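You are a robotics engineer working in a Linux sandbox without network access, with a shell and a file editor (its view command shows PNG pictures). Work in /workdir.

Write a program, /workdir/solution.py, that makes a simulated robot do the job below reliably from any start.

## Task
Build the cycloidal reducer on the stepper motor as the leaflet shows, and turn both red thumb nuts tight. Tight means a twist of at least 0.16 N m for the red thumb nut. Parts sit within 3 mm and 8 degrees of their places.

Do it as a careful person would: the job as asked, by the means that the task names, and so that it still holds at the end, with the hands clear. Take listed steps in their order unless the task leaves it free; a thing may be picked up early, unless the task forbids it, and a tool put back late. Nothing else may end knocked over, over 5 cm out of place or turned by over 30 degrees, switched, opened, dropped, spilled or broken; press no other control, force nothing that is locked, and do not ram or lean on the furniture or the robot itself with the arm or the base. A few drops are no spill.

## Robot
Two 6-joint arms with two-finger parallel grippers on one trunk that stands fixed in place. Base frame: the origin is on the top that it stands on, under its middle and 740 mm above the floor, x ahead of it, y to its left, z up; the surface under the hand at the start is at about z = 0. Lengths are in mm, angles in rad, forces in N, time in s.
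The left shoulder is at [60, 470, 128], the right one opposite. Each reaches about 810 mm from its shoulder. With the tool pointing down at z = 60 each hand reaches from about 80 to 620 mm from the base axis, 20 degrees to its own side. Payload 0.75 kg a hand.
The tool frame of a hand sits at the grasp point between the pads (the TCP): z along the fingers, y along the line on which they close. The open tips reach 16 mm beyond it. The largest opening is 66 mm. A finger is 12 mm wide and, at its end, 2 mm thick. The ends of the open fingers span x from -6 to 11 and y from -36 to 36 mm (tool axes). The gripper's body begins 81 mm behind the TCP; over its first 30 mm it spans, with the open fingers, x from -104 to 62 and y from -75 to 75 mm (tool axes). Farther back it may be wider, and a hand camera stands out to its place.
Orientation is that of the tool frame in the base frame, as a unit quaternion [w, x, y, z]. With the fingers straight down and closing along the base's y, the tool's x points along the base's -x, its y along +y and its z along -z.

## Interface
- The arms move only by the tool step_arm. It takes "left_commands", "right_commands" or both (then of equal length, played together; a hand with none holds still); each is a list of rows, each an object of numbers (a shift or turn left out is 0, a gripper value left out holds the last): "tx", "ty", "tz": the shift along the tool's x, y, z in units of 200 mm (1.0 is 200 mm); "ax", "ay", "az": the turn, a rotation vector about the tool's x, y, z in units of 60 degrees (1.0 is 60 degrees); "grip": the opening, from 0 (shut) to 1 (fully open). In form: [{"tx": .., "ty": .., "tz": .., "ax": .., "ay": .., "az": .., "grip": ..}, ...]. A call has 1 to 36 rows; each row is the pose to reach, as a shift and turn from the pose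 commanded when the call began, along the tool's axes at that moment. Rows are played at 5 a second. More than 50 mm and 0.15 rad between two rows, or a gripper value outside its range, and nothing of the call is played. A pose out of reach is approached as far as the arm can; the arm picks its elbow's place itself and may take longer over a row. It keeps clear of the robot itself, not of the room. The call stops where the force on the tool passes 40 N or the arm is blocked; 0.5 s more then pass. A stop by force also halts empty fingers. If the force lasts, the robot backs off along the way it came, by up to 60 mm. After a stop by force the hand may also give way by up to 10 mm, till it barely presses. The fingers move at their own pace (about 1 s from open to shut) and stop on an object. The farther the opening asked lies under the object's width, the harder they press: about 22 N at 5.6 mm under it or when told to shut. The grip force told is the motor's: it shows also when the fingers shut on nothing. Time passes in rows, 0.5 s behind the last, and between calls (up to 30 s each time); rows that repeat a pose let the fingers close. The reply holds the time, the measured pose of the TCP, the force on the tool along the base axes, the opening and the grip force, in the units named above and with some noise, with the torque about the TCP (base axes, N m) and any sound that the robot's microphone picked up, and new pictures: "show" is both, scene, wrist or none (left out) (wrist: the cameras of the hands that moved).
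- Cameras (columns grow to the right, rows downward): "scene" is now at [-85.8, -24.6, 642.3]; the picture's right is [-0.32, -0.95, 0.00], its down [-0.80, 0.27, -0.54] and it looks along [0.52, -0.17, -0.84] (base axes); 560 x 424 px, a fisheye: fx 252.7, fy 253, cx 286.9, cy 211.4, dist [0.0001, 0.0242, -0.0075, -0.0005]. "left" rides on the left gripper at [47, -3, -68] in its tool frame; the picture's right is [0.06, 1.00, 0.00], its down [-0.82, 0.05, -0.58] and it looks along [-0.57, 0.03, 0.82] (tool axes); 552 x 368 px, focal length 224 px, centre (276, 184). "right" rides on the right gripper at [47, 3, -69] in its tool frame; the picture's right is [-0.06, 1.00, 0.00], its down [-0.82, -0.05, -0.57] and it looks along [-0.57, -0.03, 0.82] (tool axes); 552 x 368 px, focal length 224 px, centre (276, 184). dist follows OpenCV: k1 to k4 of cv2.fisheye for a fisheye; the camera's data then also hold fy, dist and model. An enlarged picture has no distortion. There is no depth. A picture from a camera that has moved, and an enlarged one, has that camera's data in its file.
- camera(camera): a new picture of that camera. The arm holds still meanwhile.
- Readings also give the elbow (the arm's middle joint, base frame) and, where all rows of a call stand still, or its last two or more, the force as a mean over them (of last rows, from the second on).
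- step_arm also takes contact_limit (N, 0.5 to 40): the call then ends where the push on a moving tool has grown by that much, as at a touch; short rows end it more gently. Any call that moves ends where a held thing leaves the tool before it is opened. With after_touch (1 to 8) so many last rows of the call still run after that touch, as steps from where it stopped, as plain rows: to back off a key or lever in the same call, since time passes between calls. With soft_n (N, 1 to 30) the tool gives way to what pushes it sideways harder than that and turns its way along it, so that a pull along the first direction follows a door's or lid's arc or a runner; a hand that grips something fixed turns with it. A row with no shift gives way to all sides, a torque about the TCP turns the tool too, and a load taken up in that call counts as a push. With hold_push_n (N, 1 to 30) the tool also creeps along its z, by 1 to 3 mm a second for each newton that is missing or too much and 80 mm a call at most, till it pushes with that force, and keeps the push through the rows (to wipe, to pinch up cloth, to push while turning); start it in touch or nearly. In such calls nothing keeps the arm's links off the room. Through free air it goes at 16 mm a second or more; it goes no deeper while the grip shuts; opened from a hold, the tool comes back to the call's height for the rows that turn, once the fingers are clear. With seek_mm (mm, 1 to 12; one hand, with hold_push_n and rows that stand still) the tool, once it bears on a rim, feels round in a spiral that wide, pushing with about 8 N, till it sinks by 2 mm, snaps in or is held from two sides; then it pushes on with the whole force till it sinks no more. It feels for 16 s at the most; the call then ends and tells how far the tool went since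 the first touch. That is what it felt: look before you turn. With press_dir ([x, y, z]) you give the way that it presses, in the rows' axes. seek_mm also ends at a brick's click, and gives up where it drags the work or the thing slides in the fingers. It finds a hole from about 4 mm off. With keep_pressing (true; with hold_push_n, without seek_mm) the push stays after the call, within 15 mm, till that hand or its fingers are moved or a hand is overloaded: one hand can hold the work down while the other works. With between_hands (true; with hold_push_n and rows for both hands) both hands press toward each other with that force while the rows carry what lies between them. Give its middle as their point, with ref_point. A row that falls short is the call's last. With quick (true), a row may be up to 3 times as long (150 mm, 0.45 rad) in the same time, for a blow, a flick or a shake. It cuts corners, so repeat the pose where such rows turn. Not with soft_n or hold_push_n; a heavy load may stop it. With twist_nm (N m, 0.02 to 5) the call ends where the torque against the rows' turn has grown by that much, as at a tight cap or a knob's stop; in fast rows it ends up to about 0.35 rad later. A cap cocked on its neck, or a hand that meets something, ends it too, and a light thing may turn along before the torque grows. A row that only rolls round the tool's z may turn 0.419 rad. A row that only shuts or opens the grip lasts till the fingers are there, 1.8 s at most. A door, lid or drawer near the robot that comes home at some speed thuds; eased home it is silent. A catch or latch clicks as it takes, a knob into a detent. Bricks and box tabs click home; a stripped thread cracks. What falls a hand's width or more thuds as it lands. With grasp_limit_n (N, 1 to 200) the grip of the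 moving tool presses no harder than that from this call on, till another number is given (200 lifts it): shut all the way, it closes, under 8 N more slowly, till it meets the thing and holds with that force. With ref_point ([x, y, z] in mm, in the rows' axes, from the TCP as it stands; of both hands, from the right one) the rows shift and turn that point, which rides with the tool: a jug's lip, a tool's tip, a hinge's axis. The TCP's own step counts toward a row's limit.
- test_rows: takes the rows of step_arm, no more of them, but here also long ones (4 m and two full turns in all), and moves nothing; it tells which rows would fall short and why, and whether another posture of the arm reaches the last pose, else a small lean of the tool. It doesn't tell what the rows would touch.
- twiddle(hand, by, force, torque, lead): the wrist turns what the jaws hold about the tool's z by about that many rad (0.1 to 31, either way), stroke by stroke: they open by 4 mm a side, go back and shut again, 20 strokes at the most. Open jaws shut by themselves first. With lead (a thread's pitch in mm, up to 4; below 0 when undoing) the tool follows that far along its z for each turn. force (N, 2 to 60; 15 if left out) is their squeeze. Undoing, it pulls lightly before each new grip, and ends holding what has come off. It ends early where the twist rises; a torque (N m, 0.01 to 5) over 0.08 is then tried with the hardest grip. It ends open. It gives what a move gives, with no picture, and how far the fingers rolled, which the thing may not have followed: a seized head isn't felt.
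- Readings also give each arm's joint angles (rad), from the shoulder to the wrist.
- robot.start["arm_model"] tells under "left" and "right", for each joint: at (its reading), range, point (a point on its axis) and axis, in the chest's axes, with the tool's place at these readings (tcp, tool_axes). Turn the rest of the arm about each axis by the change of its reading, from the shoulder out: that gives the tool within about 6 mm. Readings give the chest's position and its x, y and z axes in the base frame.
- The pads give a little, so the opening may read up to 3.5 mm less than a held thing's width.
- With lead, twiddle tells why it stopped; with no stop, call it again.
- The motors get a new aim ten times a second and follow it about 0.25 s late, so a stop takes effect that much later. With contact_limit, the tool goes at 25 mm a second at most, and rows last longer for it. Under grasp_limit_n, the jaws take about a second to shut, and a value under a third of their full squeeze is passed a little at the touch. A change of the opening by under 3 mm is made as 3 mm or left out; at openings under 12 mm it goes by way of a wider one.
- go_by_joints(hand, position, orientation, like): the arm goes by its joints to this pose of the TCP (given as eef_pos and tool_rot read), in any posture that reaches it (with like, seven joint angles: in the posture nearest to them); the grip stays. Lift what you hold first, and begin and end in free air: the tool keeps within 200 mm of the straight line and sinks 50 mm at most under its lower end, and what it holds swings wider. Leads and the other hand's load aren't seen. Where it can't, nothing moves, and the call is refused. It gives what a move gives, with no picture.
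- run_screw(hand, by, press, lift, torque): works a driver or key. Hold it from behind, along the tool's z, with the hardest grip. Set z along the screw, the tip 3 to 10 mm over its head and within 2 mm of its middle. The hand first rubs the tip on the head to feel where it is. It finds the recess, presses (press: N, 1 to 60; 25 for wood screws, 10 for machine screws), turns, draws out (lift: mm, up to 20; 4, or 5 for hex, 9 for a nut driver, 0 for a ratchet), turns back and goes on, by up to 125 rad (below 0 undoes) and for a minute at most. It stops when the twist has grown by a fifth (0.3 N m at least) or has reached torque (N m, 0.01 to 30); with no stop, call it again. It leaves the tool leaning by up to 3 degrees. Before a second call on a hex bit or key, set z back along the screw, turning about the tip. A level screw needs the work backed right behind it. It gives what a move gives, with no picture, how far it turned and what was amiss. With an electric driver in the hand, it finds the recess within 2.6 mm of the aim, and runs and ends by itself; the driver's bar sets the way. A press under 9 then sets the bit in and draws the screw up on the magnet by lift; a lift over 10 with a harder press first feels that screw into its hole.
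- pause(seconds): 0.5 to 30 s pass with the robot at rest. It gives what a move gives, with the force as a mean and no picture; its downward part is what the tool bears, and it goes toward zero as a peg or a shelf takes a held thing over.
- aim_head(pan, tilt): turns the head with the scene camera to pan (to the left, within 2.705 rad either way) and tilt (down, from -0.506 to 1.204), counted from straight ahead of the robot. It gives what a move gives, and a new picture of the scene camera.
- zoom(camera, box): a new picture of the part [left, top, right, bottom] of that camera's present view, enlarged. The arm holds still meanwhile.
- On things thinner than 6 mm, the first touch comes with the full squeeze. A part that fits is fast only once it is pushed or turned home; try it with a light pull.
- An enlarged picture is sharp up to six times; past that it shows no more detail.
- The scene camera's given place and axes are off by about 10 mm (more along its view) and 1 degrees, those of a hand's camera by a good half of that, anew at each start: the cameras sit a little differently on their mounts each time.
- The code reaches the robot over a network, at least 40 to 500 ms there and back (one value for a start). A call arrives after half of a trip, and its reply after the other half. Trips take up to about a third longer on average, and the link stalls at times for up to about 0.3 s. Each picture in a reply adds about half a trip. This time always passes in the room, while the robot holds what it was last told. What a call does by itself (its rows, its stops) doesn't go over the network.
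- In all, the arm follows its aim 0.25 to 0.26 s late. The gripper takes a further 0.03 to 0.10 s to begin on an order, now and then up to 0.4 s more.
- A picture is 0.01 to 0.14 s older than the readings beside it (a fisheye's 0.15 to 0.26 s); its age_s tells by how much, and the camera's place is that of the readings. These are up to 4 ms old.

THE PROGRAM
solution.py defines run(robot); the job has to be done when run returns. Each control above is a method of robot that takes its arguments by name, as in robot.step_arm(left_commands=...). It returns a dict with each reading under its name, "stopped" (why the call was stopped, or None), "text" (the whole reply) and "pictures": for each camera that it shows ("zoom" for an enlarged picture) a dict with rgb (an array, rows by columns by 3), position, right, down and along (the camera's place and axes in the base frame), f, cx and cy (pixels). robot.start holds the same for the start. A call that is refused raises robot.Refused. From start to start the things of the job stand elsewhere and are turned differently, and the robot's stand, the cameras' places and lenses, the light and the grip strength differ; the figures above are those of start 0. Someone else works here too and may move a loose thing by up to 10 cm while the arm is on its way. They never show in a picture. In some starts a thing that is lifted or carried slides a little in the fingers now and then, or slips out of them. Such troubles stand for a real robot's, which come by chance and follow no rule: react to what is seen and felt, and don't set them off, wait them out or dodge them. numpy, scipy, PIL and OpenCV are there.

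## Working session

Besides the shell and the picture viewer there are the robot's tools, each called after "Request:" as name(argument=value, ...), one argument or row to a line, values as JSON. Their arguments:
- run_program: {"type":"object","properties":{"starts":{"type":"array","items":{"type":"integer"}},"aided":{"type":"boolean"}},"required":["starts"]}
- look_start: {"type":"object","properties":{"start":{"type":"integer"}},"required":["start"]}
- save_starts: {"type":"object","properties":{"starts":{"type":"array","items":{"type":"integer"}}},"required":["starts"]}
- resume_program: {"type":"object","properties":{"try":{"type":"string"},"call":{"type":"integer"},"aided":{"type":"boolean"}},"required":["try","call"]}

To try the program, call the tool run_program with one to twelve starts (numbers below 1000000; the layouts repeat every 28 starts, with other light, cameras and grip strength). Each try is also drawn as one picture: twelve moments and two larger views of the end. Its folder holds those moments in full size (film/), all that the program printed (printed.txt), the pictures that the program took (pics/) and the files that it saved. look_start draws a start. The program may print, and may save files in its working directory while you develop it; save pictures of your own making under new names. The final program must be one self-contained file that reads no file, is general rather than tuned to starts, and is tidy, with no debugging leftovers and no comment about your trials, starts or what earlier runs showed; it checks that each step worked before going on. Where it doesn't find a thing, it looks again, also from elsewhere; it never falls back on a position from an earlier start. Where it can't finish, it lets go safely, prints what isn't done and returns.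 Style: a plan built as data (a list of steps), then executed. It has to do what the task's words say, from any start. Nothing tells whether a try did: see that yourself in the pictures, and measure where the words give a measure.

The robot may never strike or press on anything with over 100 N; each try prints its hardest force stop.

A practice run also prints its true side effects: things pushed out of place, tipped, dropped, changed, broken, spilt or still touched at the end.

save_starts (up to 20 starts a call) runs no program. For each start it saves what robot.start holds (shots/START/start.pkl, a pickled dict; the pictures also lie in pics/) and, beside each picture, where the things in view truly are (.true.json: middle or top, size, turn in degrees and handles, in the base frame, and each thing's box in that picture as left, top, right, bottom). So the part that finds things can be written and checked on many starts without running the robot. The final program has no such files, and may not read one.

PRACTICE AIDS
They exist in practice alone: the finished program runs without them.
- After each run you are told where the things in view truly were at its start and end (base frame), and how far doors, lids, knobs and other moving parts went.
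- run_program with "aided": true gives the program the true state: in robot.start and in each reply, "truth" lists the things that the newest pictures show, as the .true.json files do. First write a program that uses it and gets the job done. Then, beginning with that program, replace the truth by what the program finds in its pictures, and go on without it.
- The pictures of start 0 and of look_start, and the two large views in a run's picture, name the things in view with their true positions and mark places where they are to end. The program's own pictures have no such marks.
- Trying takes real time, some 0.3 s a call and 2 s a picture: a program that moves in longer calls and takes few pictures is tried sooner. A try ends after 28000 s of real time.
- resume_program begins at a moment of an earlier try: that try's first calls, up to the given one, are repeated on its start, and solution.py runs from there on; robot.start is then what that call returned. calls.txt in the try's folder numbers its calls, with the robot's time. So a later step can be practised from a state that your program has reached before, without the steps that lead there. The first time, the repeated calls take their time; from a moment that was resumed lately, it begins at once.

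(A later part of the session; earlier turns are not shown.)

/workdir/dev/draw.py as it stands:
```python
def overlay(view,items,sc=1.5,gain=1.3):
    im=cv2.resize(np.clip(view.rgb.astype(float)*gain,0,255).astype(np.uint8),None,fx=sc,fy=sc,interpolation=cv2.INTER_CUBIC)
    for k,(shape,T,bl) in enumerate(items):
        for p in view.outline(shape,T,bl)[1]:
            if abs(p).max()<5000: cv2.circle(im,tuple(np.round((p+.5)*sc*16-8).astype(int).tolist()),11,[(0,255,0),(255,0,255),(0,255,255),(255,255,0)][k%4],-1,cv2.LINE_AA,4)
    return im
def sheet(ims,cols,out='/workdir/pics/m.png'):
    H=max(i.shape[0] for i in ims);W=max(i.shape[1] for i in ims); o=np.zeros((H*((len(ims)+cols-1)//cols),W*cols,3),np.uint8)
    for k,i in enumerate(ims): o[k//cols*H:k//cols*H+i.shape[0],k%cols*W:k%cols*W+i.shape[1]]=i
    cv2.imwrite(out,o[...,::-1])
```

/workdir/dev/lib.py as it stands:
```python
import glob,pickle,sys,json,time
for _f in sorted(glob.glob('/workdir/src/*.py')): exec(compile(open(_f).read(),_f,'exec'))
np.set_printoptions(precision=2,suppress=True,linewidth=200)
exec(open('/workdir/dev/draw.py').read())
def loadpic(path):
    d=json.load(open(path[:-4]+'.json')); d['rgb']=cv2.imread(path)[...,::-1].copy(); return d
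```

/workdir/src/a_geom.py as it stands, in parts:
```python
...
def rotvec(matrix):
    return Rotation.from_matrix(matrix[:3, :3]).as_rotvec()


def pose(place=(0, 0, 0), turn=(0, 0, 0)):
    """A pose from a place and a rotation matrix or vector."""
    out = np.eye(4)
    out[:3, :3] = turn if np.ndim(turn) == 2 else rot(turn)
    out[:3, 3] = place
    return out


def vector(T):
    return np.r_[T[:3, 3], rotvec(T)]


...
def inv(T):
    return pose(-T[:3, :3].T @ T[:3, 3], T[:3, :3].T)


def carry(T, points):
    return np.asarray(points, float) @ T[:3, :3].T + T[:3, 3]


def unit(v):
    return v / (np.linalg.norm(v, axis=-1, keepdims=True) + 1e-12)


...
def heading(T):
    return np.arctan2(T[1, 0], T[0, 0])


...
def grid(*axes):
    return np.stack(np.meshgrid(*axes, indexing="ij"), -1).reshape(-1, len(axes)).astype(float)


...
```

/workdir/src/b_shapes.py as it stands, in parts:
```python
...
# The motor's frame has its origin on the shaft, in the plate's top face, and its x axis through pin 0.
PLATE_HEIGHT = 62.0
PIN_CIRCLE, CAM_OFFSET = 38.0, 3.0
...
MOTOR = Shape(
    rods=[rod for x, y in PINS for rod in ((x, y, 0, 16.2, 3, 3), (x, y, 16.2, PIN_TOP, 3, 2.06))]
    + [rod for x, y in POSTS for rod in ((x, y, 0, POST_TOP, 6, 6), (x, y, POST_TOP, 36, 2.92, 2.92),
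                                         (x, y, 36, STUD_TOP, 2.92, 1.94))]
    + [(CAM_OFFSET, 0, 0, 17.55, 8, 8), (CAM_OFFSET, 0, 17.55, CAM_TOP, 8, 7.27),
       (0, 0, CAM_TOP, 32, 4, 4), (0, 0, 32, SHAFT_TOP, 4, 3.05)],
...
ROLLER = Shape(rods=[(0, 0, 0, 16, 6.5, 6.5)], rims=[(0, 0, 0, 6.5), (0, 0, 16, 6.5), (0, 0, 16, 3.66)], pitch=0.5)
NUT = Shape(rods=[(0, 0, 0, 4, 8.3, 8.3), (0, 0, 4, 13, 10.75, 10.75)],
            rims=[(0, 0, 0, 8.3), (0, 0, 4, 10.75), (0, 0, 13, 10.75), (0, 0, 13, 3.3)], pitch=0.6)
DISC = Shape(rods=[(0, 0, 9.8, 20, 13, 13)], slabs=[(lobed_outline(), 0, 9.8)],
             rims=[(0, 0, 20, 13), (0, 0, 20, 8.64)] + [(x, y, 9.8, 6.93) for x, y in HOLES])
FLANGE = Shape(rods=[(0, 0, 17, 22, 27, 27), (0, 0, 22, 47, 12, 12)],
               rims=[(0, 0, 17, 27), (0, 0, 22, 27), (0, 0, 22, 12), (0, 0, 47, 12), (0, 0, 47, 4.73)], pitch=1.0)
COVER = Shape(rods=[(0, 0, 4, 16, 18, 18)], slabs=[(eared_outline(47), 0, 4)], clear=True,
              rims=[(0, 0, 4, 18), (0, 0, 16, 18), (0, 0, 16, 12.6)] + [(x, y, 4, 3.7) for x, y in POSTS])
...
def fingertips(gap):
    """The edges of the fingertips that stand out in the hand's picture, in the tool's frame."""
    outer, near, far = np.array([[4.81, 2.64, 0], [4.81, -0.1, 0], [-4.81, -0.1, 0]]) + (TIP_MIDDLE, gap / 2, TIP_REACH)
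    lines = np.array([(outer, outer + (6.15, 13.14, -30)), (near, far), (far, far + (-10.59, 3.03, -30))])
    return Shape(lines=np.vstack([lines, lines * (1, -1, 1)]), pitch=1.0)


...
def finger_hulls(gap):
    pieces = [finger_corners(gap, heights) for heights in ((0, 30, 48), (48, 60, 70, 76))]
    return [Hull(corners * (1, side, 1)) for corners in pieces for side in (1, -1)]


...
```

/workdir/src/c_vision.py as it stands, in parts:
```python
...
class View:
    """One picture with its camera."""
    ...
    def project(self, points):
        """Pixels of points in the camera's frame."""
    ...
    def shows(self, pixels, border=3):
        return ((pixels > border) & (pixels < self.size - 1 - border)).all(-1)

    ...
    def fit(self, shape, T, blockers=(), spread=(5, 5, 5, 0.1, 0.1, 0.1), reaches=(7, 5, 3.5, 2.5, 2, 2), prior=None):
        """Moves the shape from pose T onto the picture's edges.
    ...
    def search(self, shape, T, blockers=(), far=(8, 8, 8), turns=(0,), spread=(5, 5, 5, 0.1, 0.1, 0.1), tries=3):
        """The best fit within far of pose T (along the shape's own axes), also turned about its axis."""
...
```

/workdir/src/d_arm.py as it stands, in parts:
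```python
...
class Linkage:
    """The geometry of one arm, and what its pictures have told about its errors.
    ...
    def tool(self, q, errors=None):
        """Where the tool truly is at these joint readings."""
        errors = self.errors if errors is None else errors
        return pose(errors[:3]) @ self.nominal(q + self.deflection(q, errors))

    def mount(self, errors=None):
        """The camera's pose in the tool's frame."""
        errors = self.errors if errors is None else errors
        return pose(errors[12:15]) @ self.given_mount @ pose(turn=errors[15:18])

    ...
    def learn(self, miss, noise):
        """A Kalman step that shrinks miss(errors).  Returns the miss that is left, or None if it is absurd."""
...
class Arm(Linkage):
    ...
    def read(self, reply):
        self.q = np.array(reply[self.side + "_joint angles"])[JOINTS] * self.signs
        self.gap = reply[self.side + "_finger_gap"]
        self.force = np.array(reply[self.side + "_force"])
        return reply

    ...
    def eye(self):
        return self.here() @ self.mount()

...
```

Request:
run_program(
  starts=[1,5,9,11],
  aided=true,
)

```text
start 1: the program ran to its end; ended at 81 s after 41 calls; force stops 0; side effects: none; picture: runs/011_start1/film.png
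truly, at the start (base frame, mm): roller middle [468.0, 295.0, 8.0], turned 10.0 degrees; roller middle [286.0, -74.0, 8.0], turned 99.0 degrees; roller middle [229.0, 129.0, 8.0], turned -8.0 degrees; roller middle [331.0, 264.0, 8.0], turned 102.0 degrees; roller middle [411.0, -5.0, 8.0], turned 108.0 degrees; roller middle [397.0, 61.0, 8.0], turned -86.0 degrees; lobed disc middle [207.0, 243.0, 10.0], turned 99.0 degrees; output flange middle [332.0, 113.0, 24.0], turned -22.0 degrees; cover middle [265.0, -256.0, 8.0], turned -69.0 degrees; red thumb nut middle [452.0, -272.0, 7.0], turned -169.0 degrees; red thumb nut middle [245.0, 59.0, 7.0], turned -25.0 degrees; brass thumb nut middle [315.0, 375.0, 7.0], turned 90.0 degrees; brass thumb nut middle [255.0, 375.0, 7.0], turned 90.0 degrees; leaflet middle [567.0, 36.0, 133.0], turned -87.0 degrees; toothed rack middle [320.0, 476.0, 16.0], turned 86.0 degrees; toothed rack middle [244.0, 475.0, 16.0], turned -87.0 degrees
truly, at the end (base frame, mm): roller middle [286.0, -74.0, 8.0], turned 99.0 degrees; roller middle [411.0, -5.0, 8.0], turned 108.0 degrees; roller middle [397.0, 61.0, 8.0], turned -86.0 degrees; lobed disc middle [207.0, 243.0, 10.0], turned 99.0 degrees; output flange middle [332.0, 113.0, 24.0], turned -22.0 degrees; cover middle [265.0, -256.0, 8.0], turned -69.0 degrees; red thumb nut middle [452.0, -272.0, 7.0], turned -169.0 degrees; red thumb nut middle [245.0, 59.0, 7.0], turned -25.0 degrees; brass thumb nut middle [315.0, 375.0, 7.0], turned 90.0 degrees; brass thumb nut middle [255.0, 375.0, 7.0], turned 90.0 degrees; toothed rack middle [320.0, 476.0, 16.0], turned 86.0 degrees; toothed rack middle [244.0, 475.0, 16.0], turned -87.0 degrees; cover plate middle [405.0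, 475.0, 9.0], turned -2.0 degrees; leaflet middle [593.0, 640.0, 133.0], turned -90.0 degrees
[329.  24.]
left [[-2.84 -6.25 -9.98  3.4  -1.6  -3.56]
 [ 5.35  8.33  7.03  1.98  1.93  6.55]]
right [[  5.11  -0.59 -12.64  -1.35  -0.85   9.32]
 [  4.87  14.34  10.08   1.48   2.48   6.56]]

start 5: the program ran to its end; ended at 87 s after 41 calls; force stops 0; side effects: none; picture: runs/011_start5/film.png
truly, at the start (base frame, mm): roller middle [268.0, -178.0, 8.0], turned -112.0 degrees; roller middle [429.0, 174.0, 8.0], turned -10.0 degrees; roller middle [300.0, 38.0, 8.0], turned -126.0 degrees; roller middle [242.0, -97.0, 8.0], turned 118.0 degrees; roller middle [402.0, 115.0, 8.0], turned -161.0 degrees; lobed disc middle [434.0, -202.0, 10.0], turned -179.0 degrees; output flange middle [68.0, -251.0, 24.0], turned -153.0 degrees; cover middle [277.0, -299.0, 8.0], turned -74.0 degrees; red thumb nut middle [342.0, 19.0, 7.0], turned -47.0 degrees; red thumb nut middle [154.0, -55.0, 7.0], turned -171.0 degrees; leaflet middle [593.0, 540.0, 133.0], turned -90.0 degrees; cover plate middle [405.0, 375.0, 9.0], turned -2.0 degrees; toothed rack middle [320.0, 376.0, 16.0], turned 86.0 degrees; toothed rack middle [244.0, 375.0, 16.0], turned -87.0 degrees; brass thumb nut middle [315.0, 275.0, 7.0], turned 90.0 degrees; brass thumb nut middle [255.0, 275.0, 7.0], turned 90.0 degrees
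truly, at the end (base frame, mm): roller middle [186.0, -192.0, 8.0], turned -119.0 degrees; roller middle [268.0, -178.0, 8.0], turned -112.0 degrees; roller middle [300.0, 38.0, 8.0], turned -126.0 degrees; roller middle [423.0, 23.0, 8.0], turned -10.0 degrees; roller middle [242.0, -97.0, 8.0], turned 118.0 degrees; roller middle [402.0, 115.0, 8.0], turned -161.0 degrees; lobed disc middle [434.0, -202.0, 10.0], turned -179.0 degrees; output flange middle [68.0, -251.0, 24.0], turned -153.0 degrees; cover middle [277.0, -299.0, 8.0], turned -74.0 degrees; red thumb nut middle [342.0, 19.0, 7.0], turned -47.0 degrees; red thumb nut middle [154.0, -55.0, 7.0], turned -171.0 degrees; toothed rack middle [244.0, 375.0, 16.0], turned -87.0 degrees; toothed rack middle [320.0, 376.0, 16.0], turned 86.0 degrees; cover plate middle [405.0, 375.0, 9.0], turned -2.0 degrees; brass thumb nut middle [315.0, 275.0, 7.0], turned 90.0 degrees; brass thumb nut middle [255.0, 275.0, 7.0], turned 90.0 degrees
[341. -75.]
left [[-7.   -2.48 -7.92 -0.04  2.34 -6.61]
 [ 3.41  4.71  3.1   1.87  2.04  6.23]]
right [[  3.63  -5.92 -13.04  -1.81   1.64   5.92]
 [  5.65   8.87   8.63   1.94   2.04   4.63]]

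start 9: the program ran to its end; ended at 89 s after 41 calls; force stops 0; side effects: none; picture: runs/011_start9/film.png
truly, at the start (base frame, mm): roller middle [315.0, 164.0, 8.0], turned 89.0 degrees; roller middle [392.0, 150.0, 8.0], turned 25.0 degrees; roller middle [323.0, 280.0, 8.0], turned -32.0 degrees; roller middle [398.0, -7.0, 8.0], turned -94.0 degrees; lobed disc middle [181.0, -66.0, 10.0], turned 9.0 degrees; output flange middle [80.0, -216.0, 24.0], turned 2.0 degrees; cover middle [369.0, -215.0, 8.0], turned 49.0 degrees; red thumb nut middle [297.0, -326.0, 7.0], turned -19.0 degrees; red thumb nut middle [173.0, 2.0, 7.0], turned 78.0 degrees; leaflet middle [566.0, 53.0, 133.0], turned -89.0 degrees; brass thumb nut middle [265.0, 375.0, 7.0], turned 90.0 degrees; brass thumb nut middle [205.0, 375.0, 7.0], turned 90.0 degrees; toothed rack middle [270.0, 476.0, 16.0], turned 86.0 degrees; cover plate middle [355.0, 475.0, 9.0], turned -2.0 degrees; toothed rack middle [194.0, 475.0, 16.0], turned -87.0 degrees
truly, at the end (base frame, mm): roller middle [195.0, 88.0, 8.0], turned -169.0 degrees; roller middle [392.0, 150.0, 8.0], turned 25.0 degrees; roller middle [177.0, -151.0, 8.0], turned 15.0 degrees; roller middle [398.0, -7.0, 8.0], turned -94.0 degrees; lobed disc middle [181.0, -66.0, 10.0], turned 9.0 degrees; output flange middle [80.0, -216.0, 24.0], turned 2.0 degrees; cover middle [369.0, -215.0, 8.0], turned 49.0 degrees; red thumb nut middle [297.0, -326.0, 7.0], turned -19.0 degrees; red thumb nut middle [173.0, 2.0, 7.0], turned 78.0 degrees; brass thumb nut middle [265.0, 375.0, 7.0], turned 90.0 degrees; toothed rack middle [270.0, 476.0, 16.0], turned 86.0 degrees; brass thumb nut middle [205.0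, 375.0, 7.0], turned 90.0 degrees; cover plate middle [355.0, 475.0, 9.0], turned -2.0 degrees; toothed rack middle [194.0, 475.0, 16.0], turned -87.0 degrees; leaflet middle [543.0, 640.0, 133.0], turned -90.0 degrees
[278.  27.]
left [[-1.01 -7.85 -8.54  0.   -1.78 -0.3 ]
 [ 4.46  8.84  7.52  2.    1.99  4.97]]
right [[ -3.92  -6.53 -10.65  -0.8    2.63   3.44]
 [  5.05   9.42   6.09   1.67   1.91   4.81]]

start 11: the program ran to its end; ended at 83 s after 41 calls; force stops 0; side effects: none; picture: runs/011_start11/film.png
truly, at the start (base frame, mm): roller middle [434.0, -126.0, 8.0], turned -37.0 degrees; roller middle [326.0, 225.0, 8.0], turned -51.0 degrees; roller middle [244.0, 121.0, 8.0], turned -7.0 degrees; roller middle [293.0, 87.0, 8.0], turned 103.0 degrees; roller middle [237.0, 174.0, 8.0], turned -27.0 degrees; lobed disc middle [420.0, 194.0, 10.0], turned 150.0 degrees; output flange middle [434.0, 9.0, 24.0], turned -8.0 degrees; cover middle [361.0, -180.0, 8.0], turned 92.0 degrees; red thumb nut middle [431.0, -67.0, 7.0], turned 116.0 degrees; brass thumb nut middle [255.0, 325.0, 7.0], turned 90.0 degrees; brass thumb nut middle [315.0, 325.0, 7.0], turned 90.0 degrees; toothed rack middle [321.0, 425.0, 16.0], turned 86.0 degrees; leaflet middle [601.0, -61.0, 133.0], turned -88.0 degrees; toothed rack middle [245.0, 424.0, 16.0], turned -87.0 degrees; cover plate middle [405.0, 425.0, 9.0], turned -2.0 degrees
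truly, at the end (base frame, mm): roller middle [434.0, -126.0, 8.0], turned -37.0 degrees; roller middle [244.0, 121.0, 8.0], turned -7.0 degrees; roller middle [293.0, 87.0, 8.0], turned 103.0 degrees; lobed disc middle [420.0, 194.0, 10.0], turned 150.0 degrees; output flange middle [434.0, 9.0, 24.0], turned -8.0 degrees; cover middle [361.0, -180.0, 8.0], turned 92.0 degrees; red thumb nut middle [476.0, -313.0, 7.0], turned 86.0 degrees; red thumb nut middle [431.0, -67.0, 7.0], turned 116.0 degrees; toothed rack middle [321.0, 425.0, 16.0], turned 86.0 degrees; toothed rack middle [245.0, 424.0, 16.0], turned -87.0 degrees; brass thumb nut middle [315.0, 325.0, 7.0], turned 90.0 degrees; brass thumb nut middle [255.0, 325.0, 7.0], turned 90.0 degrees; cover plate middle [405.0, 425.0, 9.0], turned -2.0 degrees; leaflet middle [594.0, 590.0, 133.0], turned -90.0 degrees; servo middle [245.0, 730.0, 22.0], turned -84.0 degrees
[323. -33.]
left [[ -1.7   -5.29 -11.05   2.91   1.05   0.1 ]
 [  3.86  10.74   6.4    2.01   2.05   5.1 ]]
right [[  3.48  -4.68 -12.95   0.86   1.46  -2.59]
 [  5.22  11.05   9.55   1.97   2.18   5.47]]
```

```bash
cd /workdir && ls runs | tail -5; cat > dev/t10.py <<'EOF'
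exec(open('/workdir/dev/lib.py').read())
ims=[]
for r in sorted(glob.glob('runs/01[01]_*'))[:3]:
    out,LOG=pickle.load(open(r+'/log.pkl','rb'))
    for o in out[1:4]: ims.append(o['pic']['rgb']); print(o['box'],o['pic']['f'],o['pic']['rgb'].shape)
sheet(ims,3)
EOF
python3 dev/t10.py
```

```text
010_start0
011_start1
011_start11
011_start5
011_start9
[144, 133, 311, 299] 731.8 (560, 560, 3)
[268, 134, 432, 298] 738.6 (560, 560, 3)
[171, 43, 400, 273] 484.3 (560, 560, 3)
[145, 133, 311, 300] 727.9 (560, 560, 3)
[269, 135, 433, 299] 737.2 (560, 560, 3)
[171, 44, 401, 274] 482.9 (560, 560, 3)
[145, 133, 311, 299] 732.8 (560, 560, 3)
[269, 134, 433, 298] 737.6 (560, 560, 3)
[171, 44, 401, 273] 482.9 (560, 560, 3)
```

View /workdir/pics/m.png

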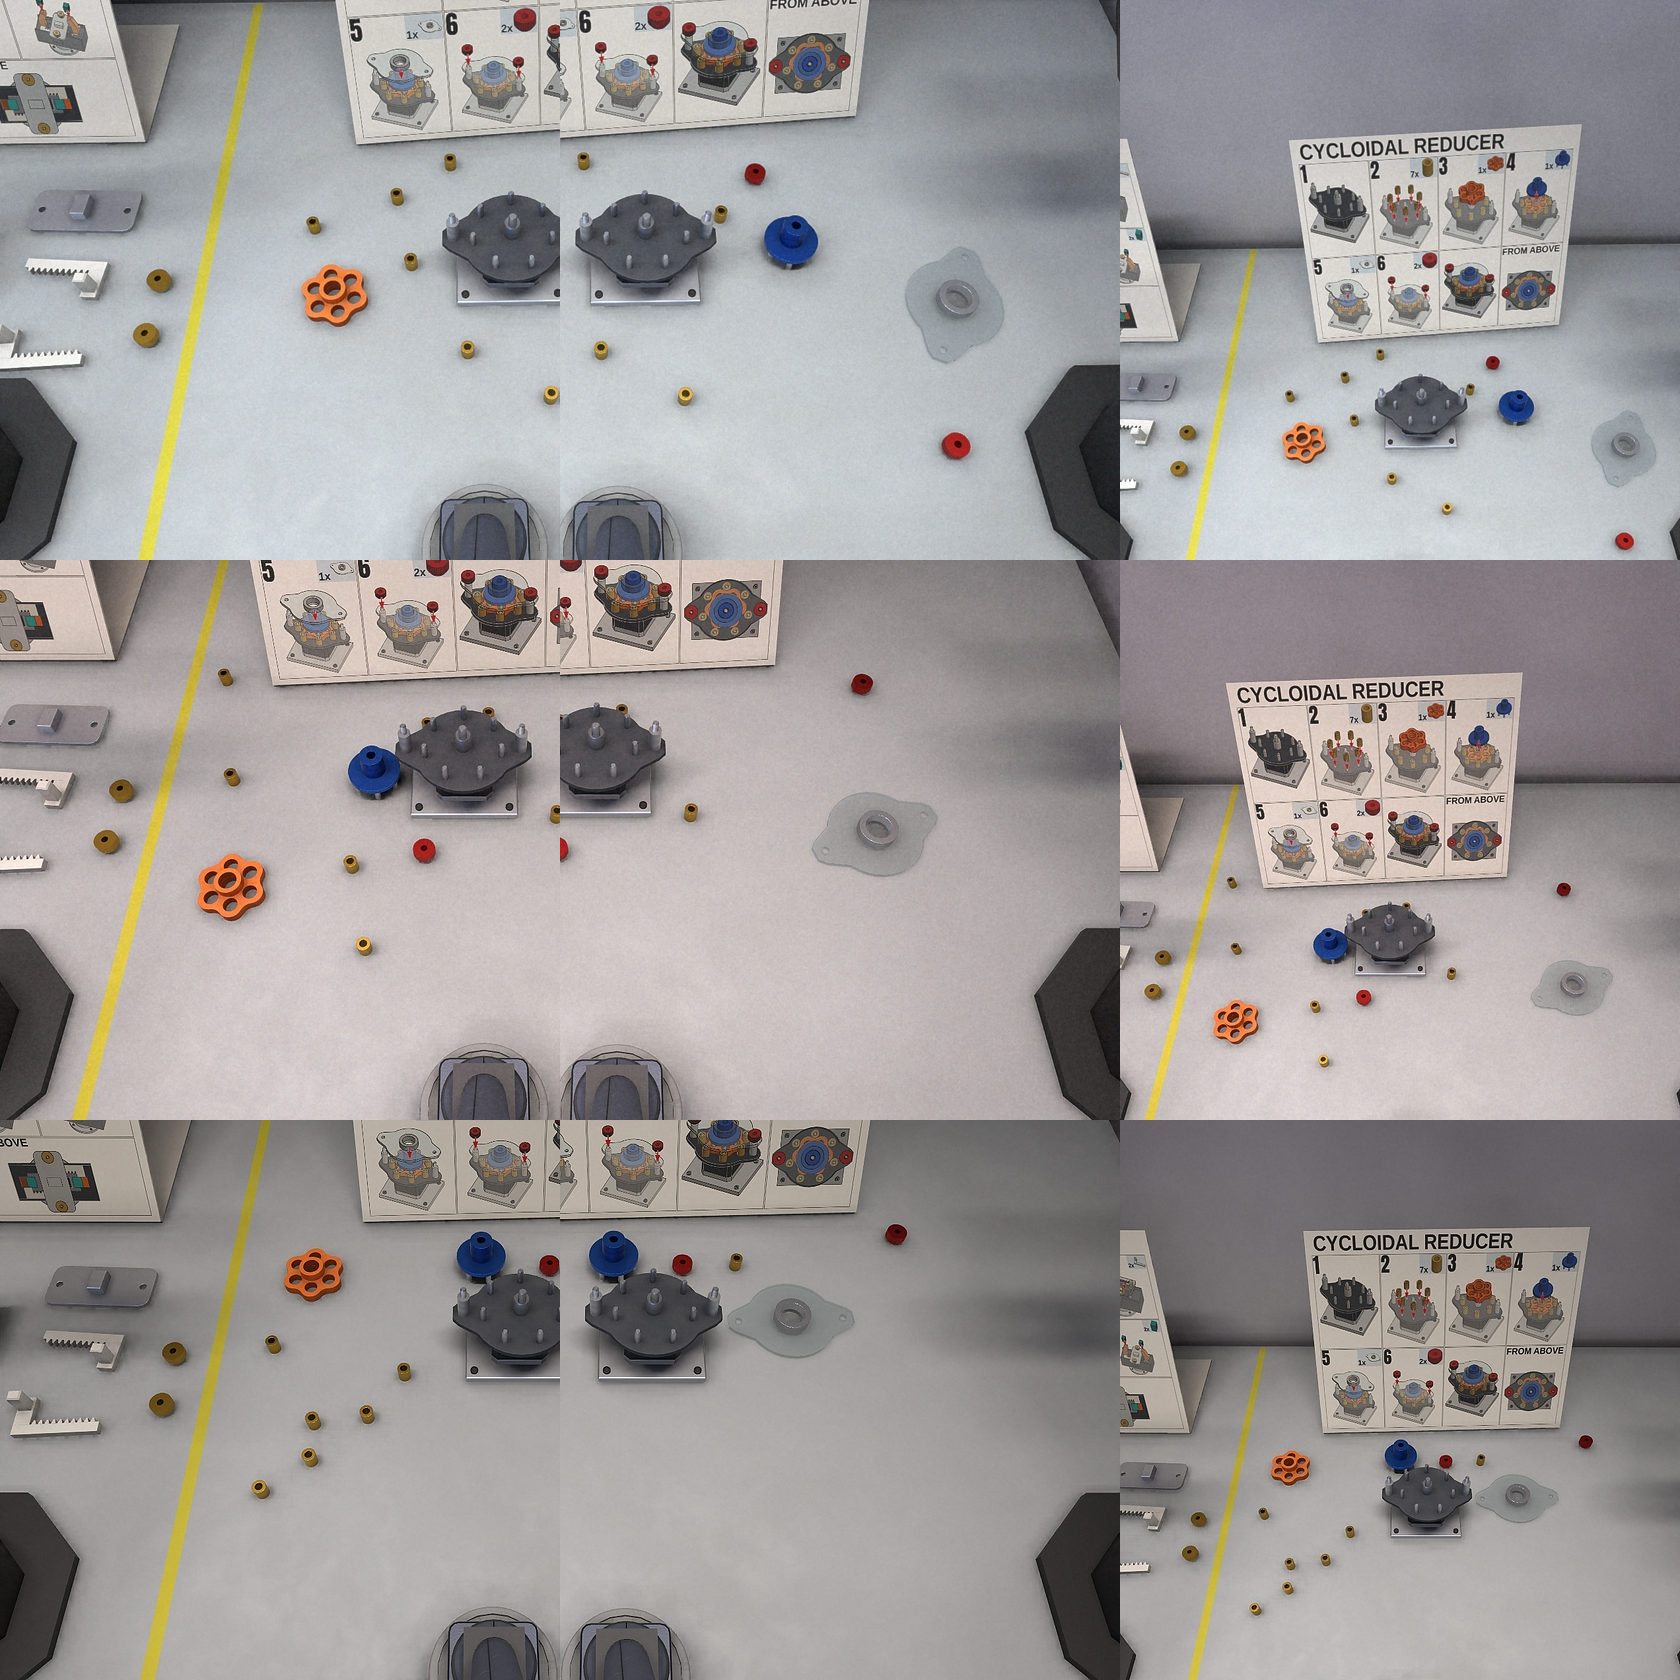

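```bash
cd /workdir && cat > dev/t11.py <<'EOF'
exec(open('/workdir/dev/lib.py').read())
FLOOR=np.diag(np.square([.5,.5,.5,.003,.003,.003]))
data=[]
for r in sorted(glob.glob('runs/01[01]_*')):
    out,LOG=pickle.load(open(r+'/log.pkl','rb'))
    v=View(out[4]['pic']); m=out[5]['m']; f=v.search(MOTOR,inv(v.pose)@pose((*m,62)),far=(12,12,20),spread=(10,10,10,.02,.02,.1)); M=v.pose@f.T
    print(r,'scene motor %.2f'%f.share,M[:3,3],np.degrees(rotvec(M)))
    M=pose((*M[:2,3],62),(0,0,heading(M)))
    for side in ('left','right'):
        L=Linkage(LOG[0][2],side); first=True; fits=[]
        for o in out[5:]:
            if o['side']!=side: continue
            v=View(o['pic']); q=o['q']
            if o['tag']=='park':
                ff=v.search(fingertips(o['gap']),inv(L.mount()),far=(22,22,26),spread=(9,9,9,.012,.012,.012),tries=6)
                L.learn(lambda e:vector(inv(ff.T)@inv(L.mount(e))),4*ff.covariance+FLOOR/4); continue
            bl=[(h,inv(L.mount()),2) for h in finger_hulls(o['gap'])]
            T0=inv(L.tool(q)@L.mount())@M
            f=v.search(MOTOR,T0,bl,far=(35,35,25) if first else (10,10,10),tries=5 if first else 3); first=False
            pre=vector(inv(f.T)@T0)
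            left=L.learn(lambda e:vector(inv(f.T)@inv(L.tool(q,e)@L.mount(e))@M),6*f.covariance+FLOOR)
            fits.append((q,f))
            if r.endswith('start0'): print('  ',side,'%.2f %d'%(f.share,f.hits),'pre',pre[:3],np.degrees(pre[3:]))
        res=np.array([vector(inv(f.T)@inv(L.tool(q)@L.mount())@M) for q,f in fits])
        e=L.errors; print(' ',side,'fing %.2f'%ff.share,'min share %.2f'%min(f.share for q,f in fits),'rms',np.sqrt((res**2).mean(0))*[1,1,1,57,57,57],'shift',e[:3],'off',np.degrees(e[3:12]).round(1),'fingmiss',vector(inv(ff.T)@inv(L.mount()))[:3])
        data.append((r,side,LOG[0][2],M,ff,fits))
pickle.dump([(r,s,{k:v for k,v in st.items()},M,(ff.T,ff.covariance),[(q,f.T,f.covariance) for q,f in fits]) for r,s,st,M,ff,fits in data],open('dev/calib.pkl','wb'))
EOF
time python3 dev/t11.py
```

```text
runs/010_start0 scene motor 0.83 [286.   -25.63  39.97] [-0.16  0.34  0.75]
   left 0.90 619 pre [ 1.42 -0.55  1.74] [-1.16  0.73  2.43]
   left 0.86 577 pre [ 0.17 -0.81  0.7 ] [-0.56 -0.44 -0.11]
   left 0.91 567 pre [ 0.17  1.36 -0.61] [ 0.33 -0.02 -0.14]
   left 0.82 386 pre [ 0.43 -0.36  0.51] [-0.02 -0.17 -0.01]
   left 0.80 522 pre [-0.5   1.71 -1.13] [0.49 0.29 0.4 ]
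   left 0.84 505 pre [-0.15  0.55 -0.04] [0.04 0.15 0.08]
  left fing 1.00 min share 0.80 rms [0.18 0.25 0.22 0.08 0.11 0.14] shift [-4.65  1.64  0.18] off [ 1.  -0.1 -0.4 -0.8 -0.7 -1.8  0.1  0.1  0.6] fingmiss [-0.14  0.    0.06]
   right 0.83 473 pre [7.28 1.54 2.61] [-0.55 -0.29 -1.43]
   right 0.86 481 pre [ 1.3  -0.19  0.14] [-0.01 -0.19  0.17]
   right 0.87 581 pre [ 0.91 -0.23  0.19] [-0.11  0.01 -0.06]
   right 0.86 349 pre [ 0.14 -1.17 -0.53] [-0.22  0.02 -0.01]
   right 0.92 617 pre [-0.86 -1.07 -1.09] [-0.2   0.41 -0.09]
   right 0.87 459 pre [-0.35 -0.08 -0.9 ] [-0.35 -0.03 -0.01]
  right fing 0.99 min share 0.83 rms [0.18 0.34 0.32 0.13 0.1  0.07] shift [11.48  2.14  0.24] off [ 0.7  0.  -0.7 -0.6  0.7  2.1  0.1  0.2  0.3] fingmiss [ 0.03 -0.07  0.01]
runs/011_start1 scene motor 0.83 [332.57  19.3   53.  ] [-0.21  0.11  0.  ]
  left fing 1.00 min share 0.80 rms [0.37 0.32 0.34 0.12 0.1  0.1 ] shift [6.3  3.19 0.12] off [ 0.3 -0.4 -0.  -2.6  0.1  2.3  0.  -0.2  0.6] fingmiss [ 0.01 -0.05 -0.  ]
  right fing 0.97 min share 0.75 rms [0.28 0.32 0.19 0.17 0.18 0.2 ] shift [7.77 3.29 0.82] off [-0.2 -1.  -0.1 -1.2  2.9 -0.2  0.5  0.3  0.3] fingmiss [-0.06 -0.06  0.08]
runs/011_start11 scene motor 0.83 [331.61 -35.8   47.26] [0.31 0.2  0.22]
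  left fing 0.98 min share 0.76 rms [0.34 0.21 0.31 0.14 0.17 0.11] shift [ -2.95 -10.85   0.34] off [-0.2 -0.8  0.2  2.4 -0.3 -1.6  0.3  0.2  0.3] fingmiss [-0.09 -0.    0.04]
  right fing 1.00 min share 0.80 rms [0.41 0.26 0.1  0.1  0.1  0.08] shift [-3.33 -4.41 -0.14] off [ 0.2  0.  -0.8 -1.1 -0.4  1.6  0.1  0.   0.5] fingmiss [-0.    0.1  -0.01]
runs/011_start5 scene motor 0.82 [345.24 -78.03  56.09] [ 0.46 -0.91 -0.74]
  left fing 0.99 min share 0.78 rms [0.27 0.42 0.58 0.12 0.08 0.1 ] shift [14.28 -0.1   0.07] off [-0.7 -0.8  0.8  1.8 -1.2  1.2  0.3 -0.2  0.2] fingmiss [-0.13 -0.02  0.04]
  right fing 0.99 min share 0.80 rms [0.12 0.22 0.15 0.1  0.07 0.06] shift [9.07 6.78 0.44] off [-0.6 -0.3 -0.1 -0.7  0.2  0.2  0.3 -0.1  0.2] fingmiss [-0.13 -0.02  0.04]
runs/011_start9 scene motor 0.82 [280.38  25.93  60.32] [ 0.92 -0.13 -0.18]
  left fing 0.97 min share 0.79 rms [0.43 0.48 0.3  0.1  0.12 0.06] shift [-5.28  4.84 -0.03] off [ 0.7 -0.8  0.3 -1.2 -1.  -0.6  0.3  0.   0.4] fingmiss [ 0.1  -0.    0.04]
  right fing 0.99 min share 0.83 rms [0.18 0.22 0.38 0.11 0.08 0.04] shift [-5.49  5.6   0.08] off [-0.5 -0.6 -0.4  1.2 -1.2 -0.9  0.4  0.1  0.7] fingmiss [ 0.11 -0.    0.  ]
real	0m11.458s
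user	0m11.279s
sys	0m0.500s
```

```bash
cd /workdir
cat > dev/t12.py <<'EOF'
exec(open('/workdir/dev/lib.py').read())
from scipy.optimize import least_squares
D=pickle.load(open('dev/calib.pkl','rb')); FLOOR=np.diag(np.square([.3,.3,.3,.002,.002,.002]))
S={'roller':ROLLER,'lobed disc':DISC,'output flange':FLANGE,'red thumb nut':NUT,'cover':COVER}
Z={k:[] for k in S}; col={k:[] for k in S}
for r,side,st,M,(FT,FC),fits in D:
    L=Linkage(st,side); sg=np.sqrt(np.diag(L.doubt))
    def res(x):
        e=x[:18]; o=[e/sg,np.linalg.solve(np.linalg.cholesky(4*FC+FLOOR/4),vector(inv(FT)@inv(L.mount(e))@pose((x[18],0,0))))]
        for q,T,C in fits: o.append(np.linalg.solve(np.linalg.cholesky(6*C+FLOOR),vector(inv(T)@inv(L.tool(q,e)@L.mount(e))@M)))
        return np.concatenate(o)
    s=least_squares(res,np.zeros(19),x_scale=np.r_[sg,1]); L.errors=s.x[:18]; print(r,side,'tip dx %.2f'%s.x[18],'cost %.0f'%s.cost,'sag',np.degrees(s.x[9:12]))
    out,LOG=pickle.load(open(r+'/log.pkl','rb'))
    M0=pose((min((280,330),key=lambda x:abs(x-M[0,3]+5)),min((-80,-30,20),key=lambda y:abs(y-M[1,3])),62))
    for o in out[5:]:
        if o['side']!=side or o['tag']!='motor': continue
        v=View(o['pic']); E=L.tool(o['q'])@L.mount(); bl=[(h,inv(L.mount()),2) for h in finger_hulls(o['gap'])]+[(MOTOR,inv(E)@M,1)]
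        for t in o['truth']:
            if t['name'] not in S: continue
            W=M@inv(M0)@pose((*t['centre'][:2],0),(0,0,np.radians(t['yaw'])+(np.pi/2 if t['name']=='cover' else 0))); T0=inv(E)@W
            px=v.project(T0[:3,3])
            if not v.shows(px,30) or T0[2,3]>260: continue
            f=v.search(S[t['name']],T0,bl,far=(4,4,4),turns=np.arange(0,1.04,.1) if t['name']=='lobed disc' else (0,),spread=(5,5,8,.004,.004,.1))
            if f.share>.6 and f.hits>40:
                d=inv(W)@E@f.T; Z[t['name']].append((*(E@f.T)[:3,3]-W[:3,3],np.sqrt(f.covariance[2,2]),f.share,np.degrees(heading(d))))
for k,z in Z.items():
    z=np.array(z); print(k,len(z),'median',np.median(z,0),'std',z.std(0))
EOF
time python3 dev/t12.py
```

```text
runs/010_start0 left tip dx 0.35 cost 7 sag [0.09 0.19 0.52]
runs/010_start0 right tip dx -0.14 cost 11 sag [0.08 0.48 0.25]
runs/011_start1 left tip dx -0.04 cost 9 sag [-0.03 -0.28  0.66]
runs/011_start1 right tip dx 0.05 cost 13 sag [0.48 0.45 0.67]
runs/011_start11 left tip dx 0.26 cost 8 sag [0.3  0.25 0.14]
runs/011_start11 right tip dx -0.06 cost 9 sag [0.06 0.1  0.63]
runs/011_start5 left tip dx 0.35 cost 10 sag [ 0.19 -0.56 -0.04]
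runs/011_start5 right tip dx 0.34 cost 4 sag [ 0.24 -0.22  0.14]
runs/011_start9 left tip dx -0.38 cost 17 sag [ 0.31 -0.04  0.51]
runs/011_start9 right tip dx -0.37 cost 7 sag [0.42 0.24 0.82]
roller 84 median [ 0.15  2.03 -7.59  1.6   0.96 -0.  ] std [5.01 4.6  3.38 0.54 0.06 0.73]
lobed disc 8 median [-0.16 -1.92 -1.86  0.41  0.98 29.88] std [2.15 2.28 0.3  0.04 0.01 0.36]
output flange 11 median [ 0.63  0.18 -0.72  0.49  0.86  0.  ] std [1.45 1.55 1.9  0.38 0.07 0.17]
red thumb nut 20 median [ 0.12  0.06 -2.9   1.15  0.93  0.  ] std [2.06 2.   2.4  0.46 0.06 0.  ]
cover 5 median [-0.14  0.58  3.37  0.55  0.75  0.16] std [0.42 1.09 1.48 0.12 0.04 0.26]
real	0m9.514s
user	0m9.598s
sys	0m0.084s
```

```bash
cd /workdir && python3 - <<'EOF'
s=open('dev/t12.py').read()
s=s.replace("d=inv(W)@E@f.T; Z","mid=(0,0,{'roller':9,'lobed disc':11,'output flange':28,'red thumb nut':9,'cover':8}[t['name']]); RAY.setdefault((r,side,t['name'],tuple(t['centre'])),[]).append((E[:3,3],carry(E@f.T,mid),mid[2]))\n                d=inv(W)@E@f.T; Z")
s=s.replace("Z={k","RAY={}\nZ={k").replace("print(r,side,'tip","0 and print(r,side,'tip").replace('T0[2,3]>260','T0[2,3]>330')
s+='''
R={k:[] for k in S}
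for k,rays in RAY.items():
    if len(rays)<3: continue
    A=np.zeros((3,3)); b=np.zeros(3)
    for c,p,h in rays: u=unit(p-c); P=np.eye(3)-np.outer(u,u); A+=P; b+=P@c
    X=np.linalg.solve(A,b); sz=np.sqrt(np.linalg.inv(A)[2,2])
    if sz<2.5: R[k[2]].append((X[2]-h,sz,np.mean([np.linalg.norm(p-c)/np.linalg.norm(X-c) for c,p,h in rays])))
for k,z in R.items():
    if z: z=np.array(z); print(k,len(z),'z',z[:,0].round(1),'median',np.median(z[:,0]).round(2),'depth ratio %.4f'%np.median(z[:,2]))
'''
open('dev/t12b.py','w').write(s)
EOF
python3 dev/t12b.py | tail -5
cat > dev/t13.py <<'EOF'
exec(open('/workdir/dev/lib.py').read())
ims=[]
for r in ('runs/010_start0','runs/011_start9'):
    out,LOG=pickle.load(open(r+'/log.pkl','rb'))
    v=View(out[4]['pic']); m=out[5]['m']; f=v.search(MOTOR,inv(v.pose)@pose((*m,62)),far=(12,12,20),spread=(10,10,10,.02,.02,.1))
    M0=pose((280,-30 if 'start0' in r else 20,62)); fix=M0@inv(f.T)@inv(v.pose)
    v=View(out[3]['pic']); E=fix@v.pose
    t=[t for o in out for t in (o['truth'] or []) if t['name']=='leaflet' and abs(t['centre'][1])<200] or [dict(centre=(552,-62),yaw=-85) if 'start0' in r else dict(centre=(566,53),yaw=-89)]; t=t[0]
    for lean in (.35,.47):
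        Lf=pose((*t['centre'][:2],0),(0,0,np.radians(t['yaw']+90)))@pose((-96.5,0,0),(0,lean,0))
        g=grid(np.arange(320,-20,-.7),np.arange(240,-240,-.7)); P=np.c_[0*g[:,0],g[:,1],g[:,0]]
        im=cv2.remap(v.rgb,v.project(carry(inv(E)@Lf,P)).reshape(486,686,2).astype(np.float32),None,cv2.INTER_CUBIC)
        for y in (-210,0,210): im[::4,int((240-y)/.7)]=(255,0,0)
        for z in (0,100,200,297): im[int((320-z)/.7),::4]=(255,0,0)
        ims.append(im)
sheet(ims,2)
EOF
python3 dev/t13.py
```

```text
cover 10 median [-0.12  0.65  3.28  0.63  0.74  0.24] std [0.95 2.25 2.16 0.77 0.07 0.33]
roller 13 z [1.7 2.5 2.  2.2 1.8 2.2 1.6 1.1 1.2 3.  1.7 2.8 0.5] median 1.84 depth ratio 1.0403
lobed disc 1 z [1.6] median 1.63 depth ratio 1.0208
output flange 2 z [1.8 2. ] median 1.89 depth ratio 1.0208
red thumb nut 5 z [1.9 0.9 0.9 2.2 1.1] median 1.15 depth ratio 1.0252
```

View /workdir/pics/m.png

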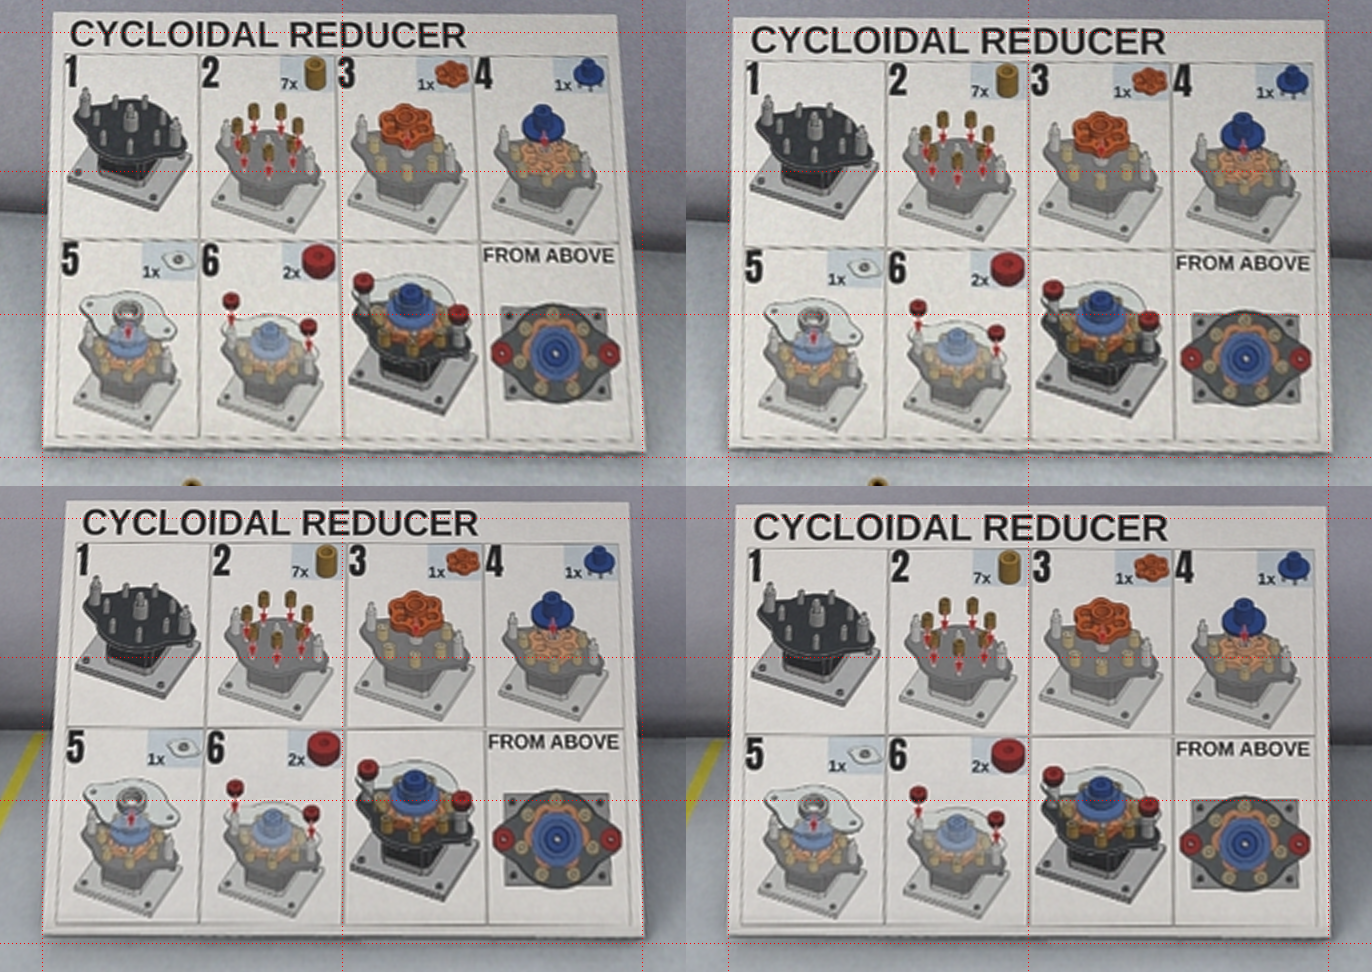

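```bash
cd /workdir && sed -i 's/^PLATE_HEIGHT = 62.0/PLATE_HEIGHT = 60.0/' src/b_shapes.py && cp src/c_vision.py /tmp/c_vision.bak && for g in 1.0 1.4; do sed "s/self.tone = .*/self.tone = 255 * (self.rgb.astype(np.float32) \/ 255) ** $g/" /tmp/c_vision.bak > src/c_vision.py; echo gamma $g; python3 dev/t11.py | grep -v pre | awk '/fing/{print $1,$3,$6,$7,$8,$9,$10}' | head -4; python3 dev/t12b.py | tail -4; done; cp /tmp/c_vision.bak src/c_vision.py
```

```text
gamma 1.0
left 1.00 0.80 rms [0.18 0.24 0.2
right 0.99 0.84 rms [0.18 0.34 0.33
left 1.00 0.79 rms [0.37 0.31 0.33
right 0.97 0.78 rms [0.27 0.28 0.18
roller 13 z [1.7 2.5 2.1 2.2 1.7 1.7 1.9 1.1 1.1 2.9 1.8 2.4 1. ] median 1.83 depth ratio 1.0365
lobed disc 1 z [1.7] median 1.71 depth ratio 1.0182
output flange 2 z [1.8 2. ] median 1.9 depth ratio 1.0187
red thumb nut 5 z [2.  0.9 0.8 2.4 1.2] median 1.18 depth ratio 1.0160
gamma 1.4
left 1.00 0.79 rms [0.18 0.23 0.2
right 0.98 0.82 rms [0.18 0.35 0.33
left 0.99 0.78 rms [0.37 0.3 0.32
right 0.99 0.75 rms [0.26 0.23 0.19
roller 13 z [1.7 2.3 2.1 2.2 1.7 1.4 1.3 1.3 1.1 2.9 1.9 2.4 1.3] median 1.67 depth ratio 1.0315
lobed disc 1 z [1.8] median 1.77 depth ratio 1.0163
output flange 2 z [1.9 1.9] median 1.87 depth ratio 1.0158
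red thumb nut 5 z [2.1 1.  0.8 2.5 1.2] median 1.2 depth ratio 1.0071
```

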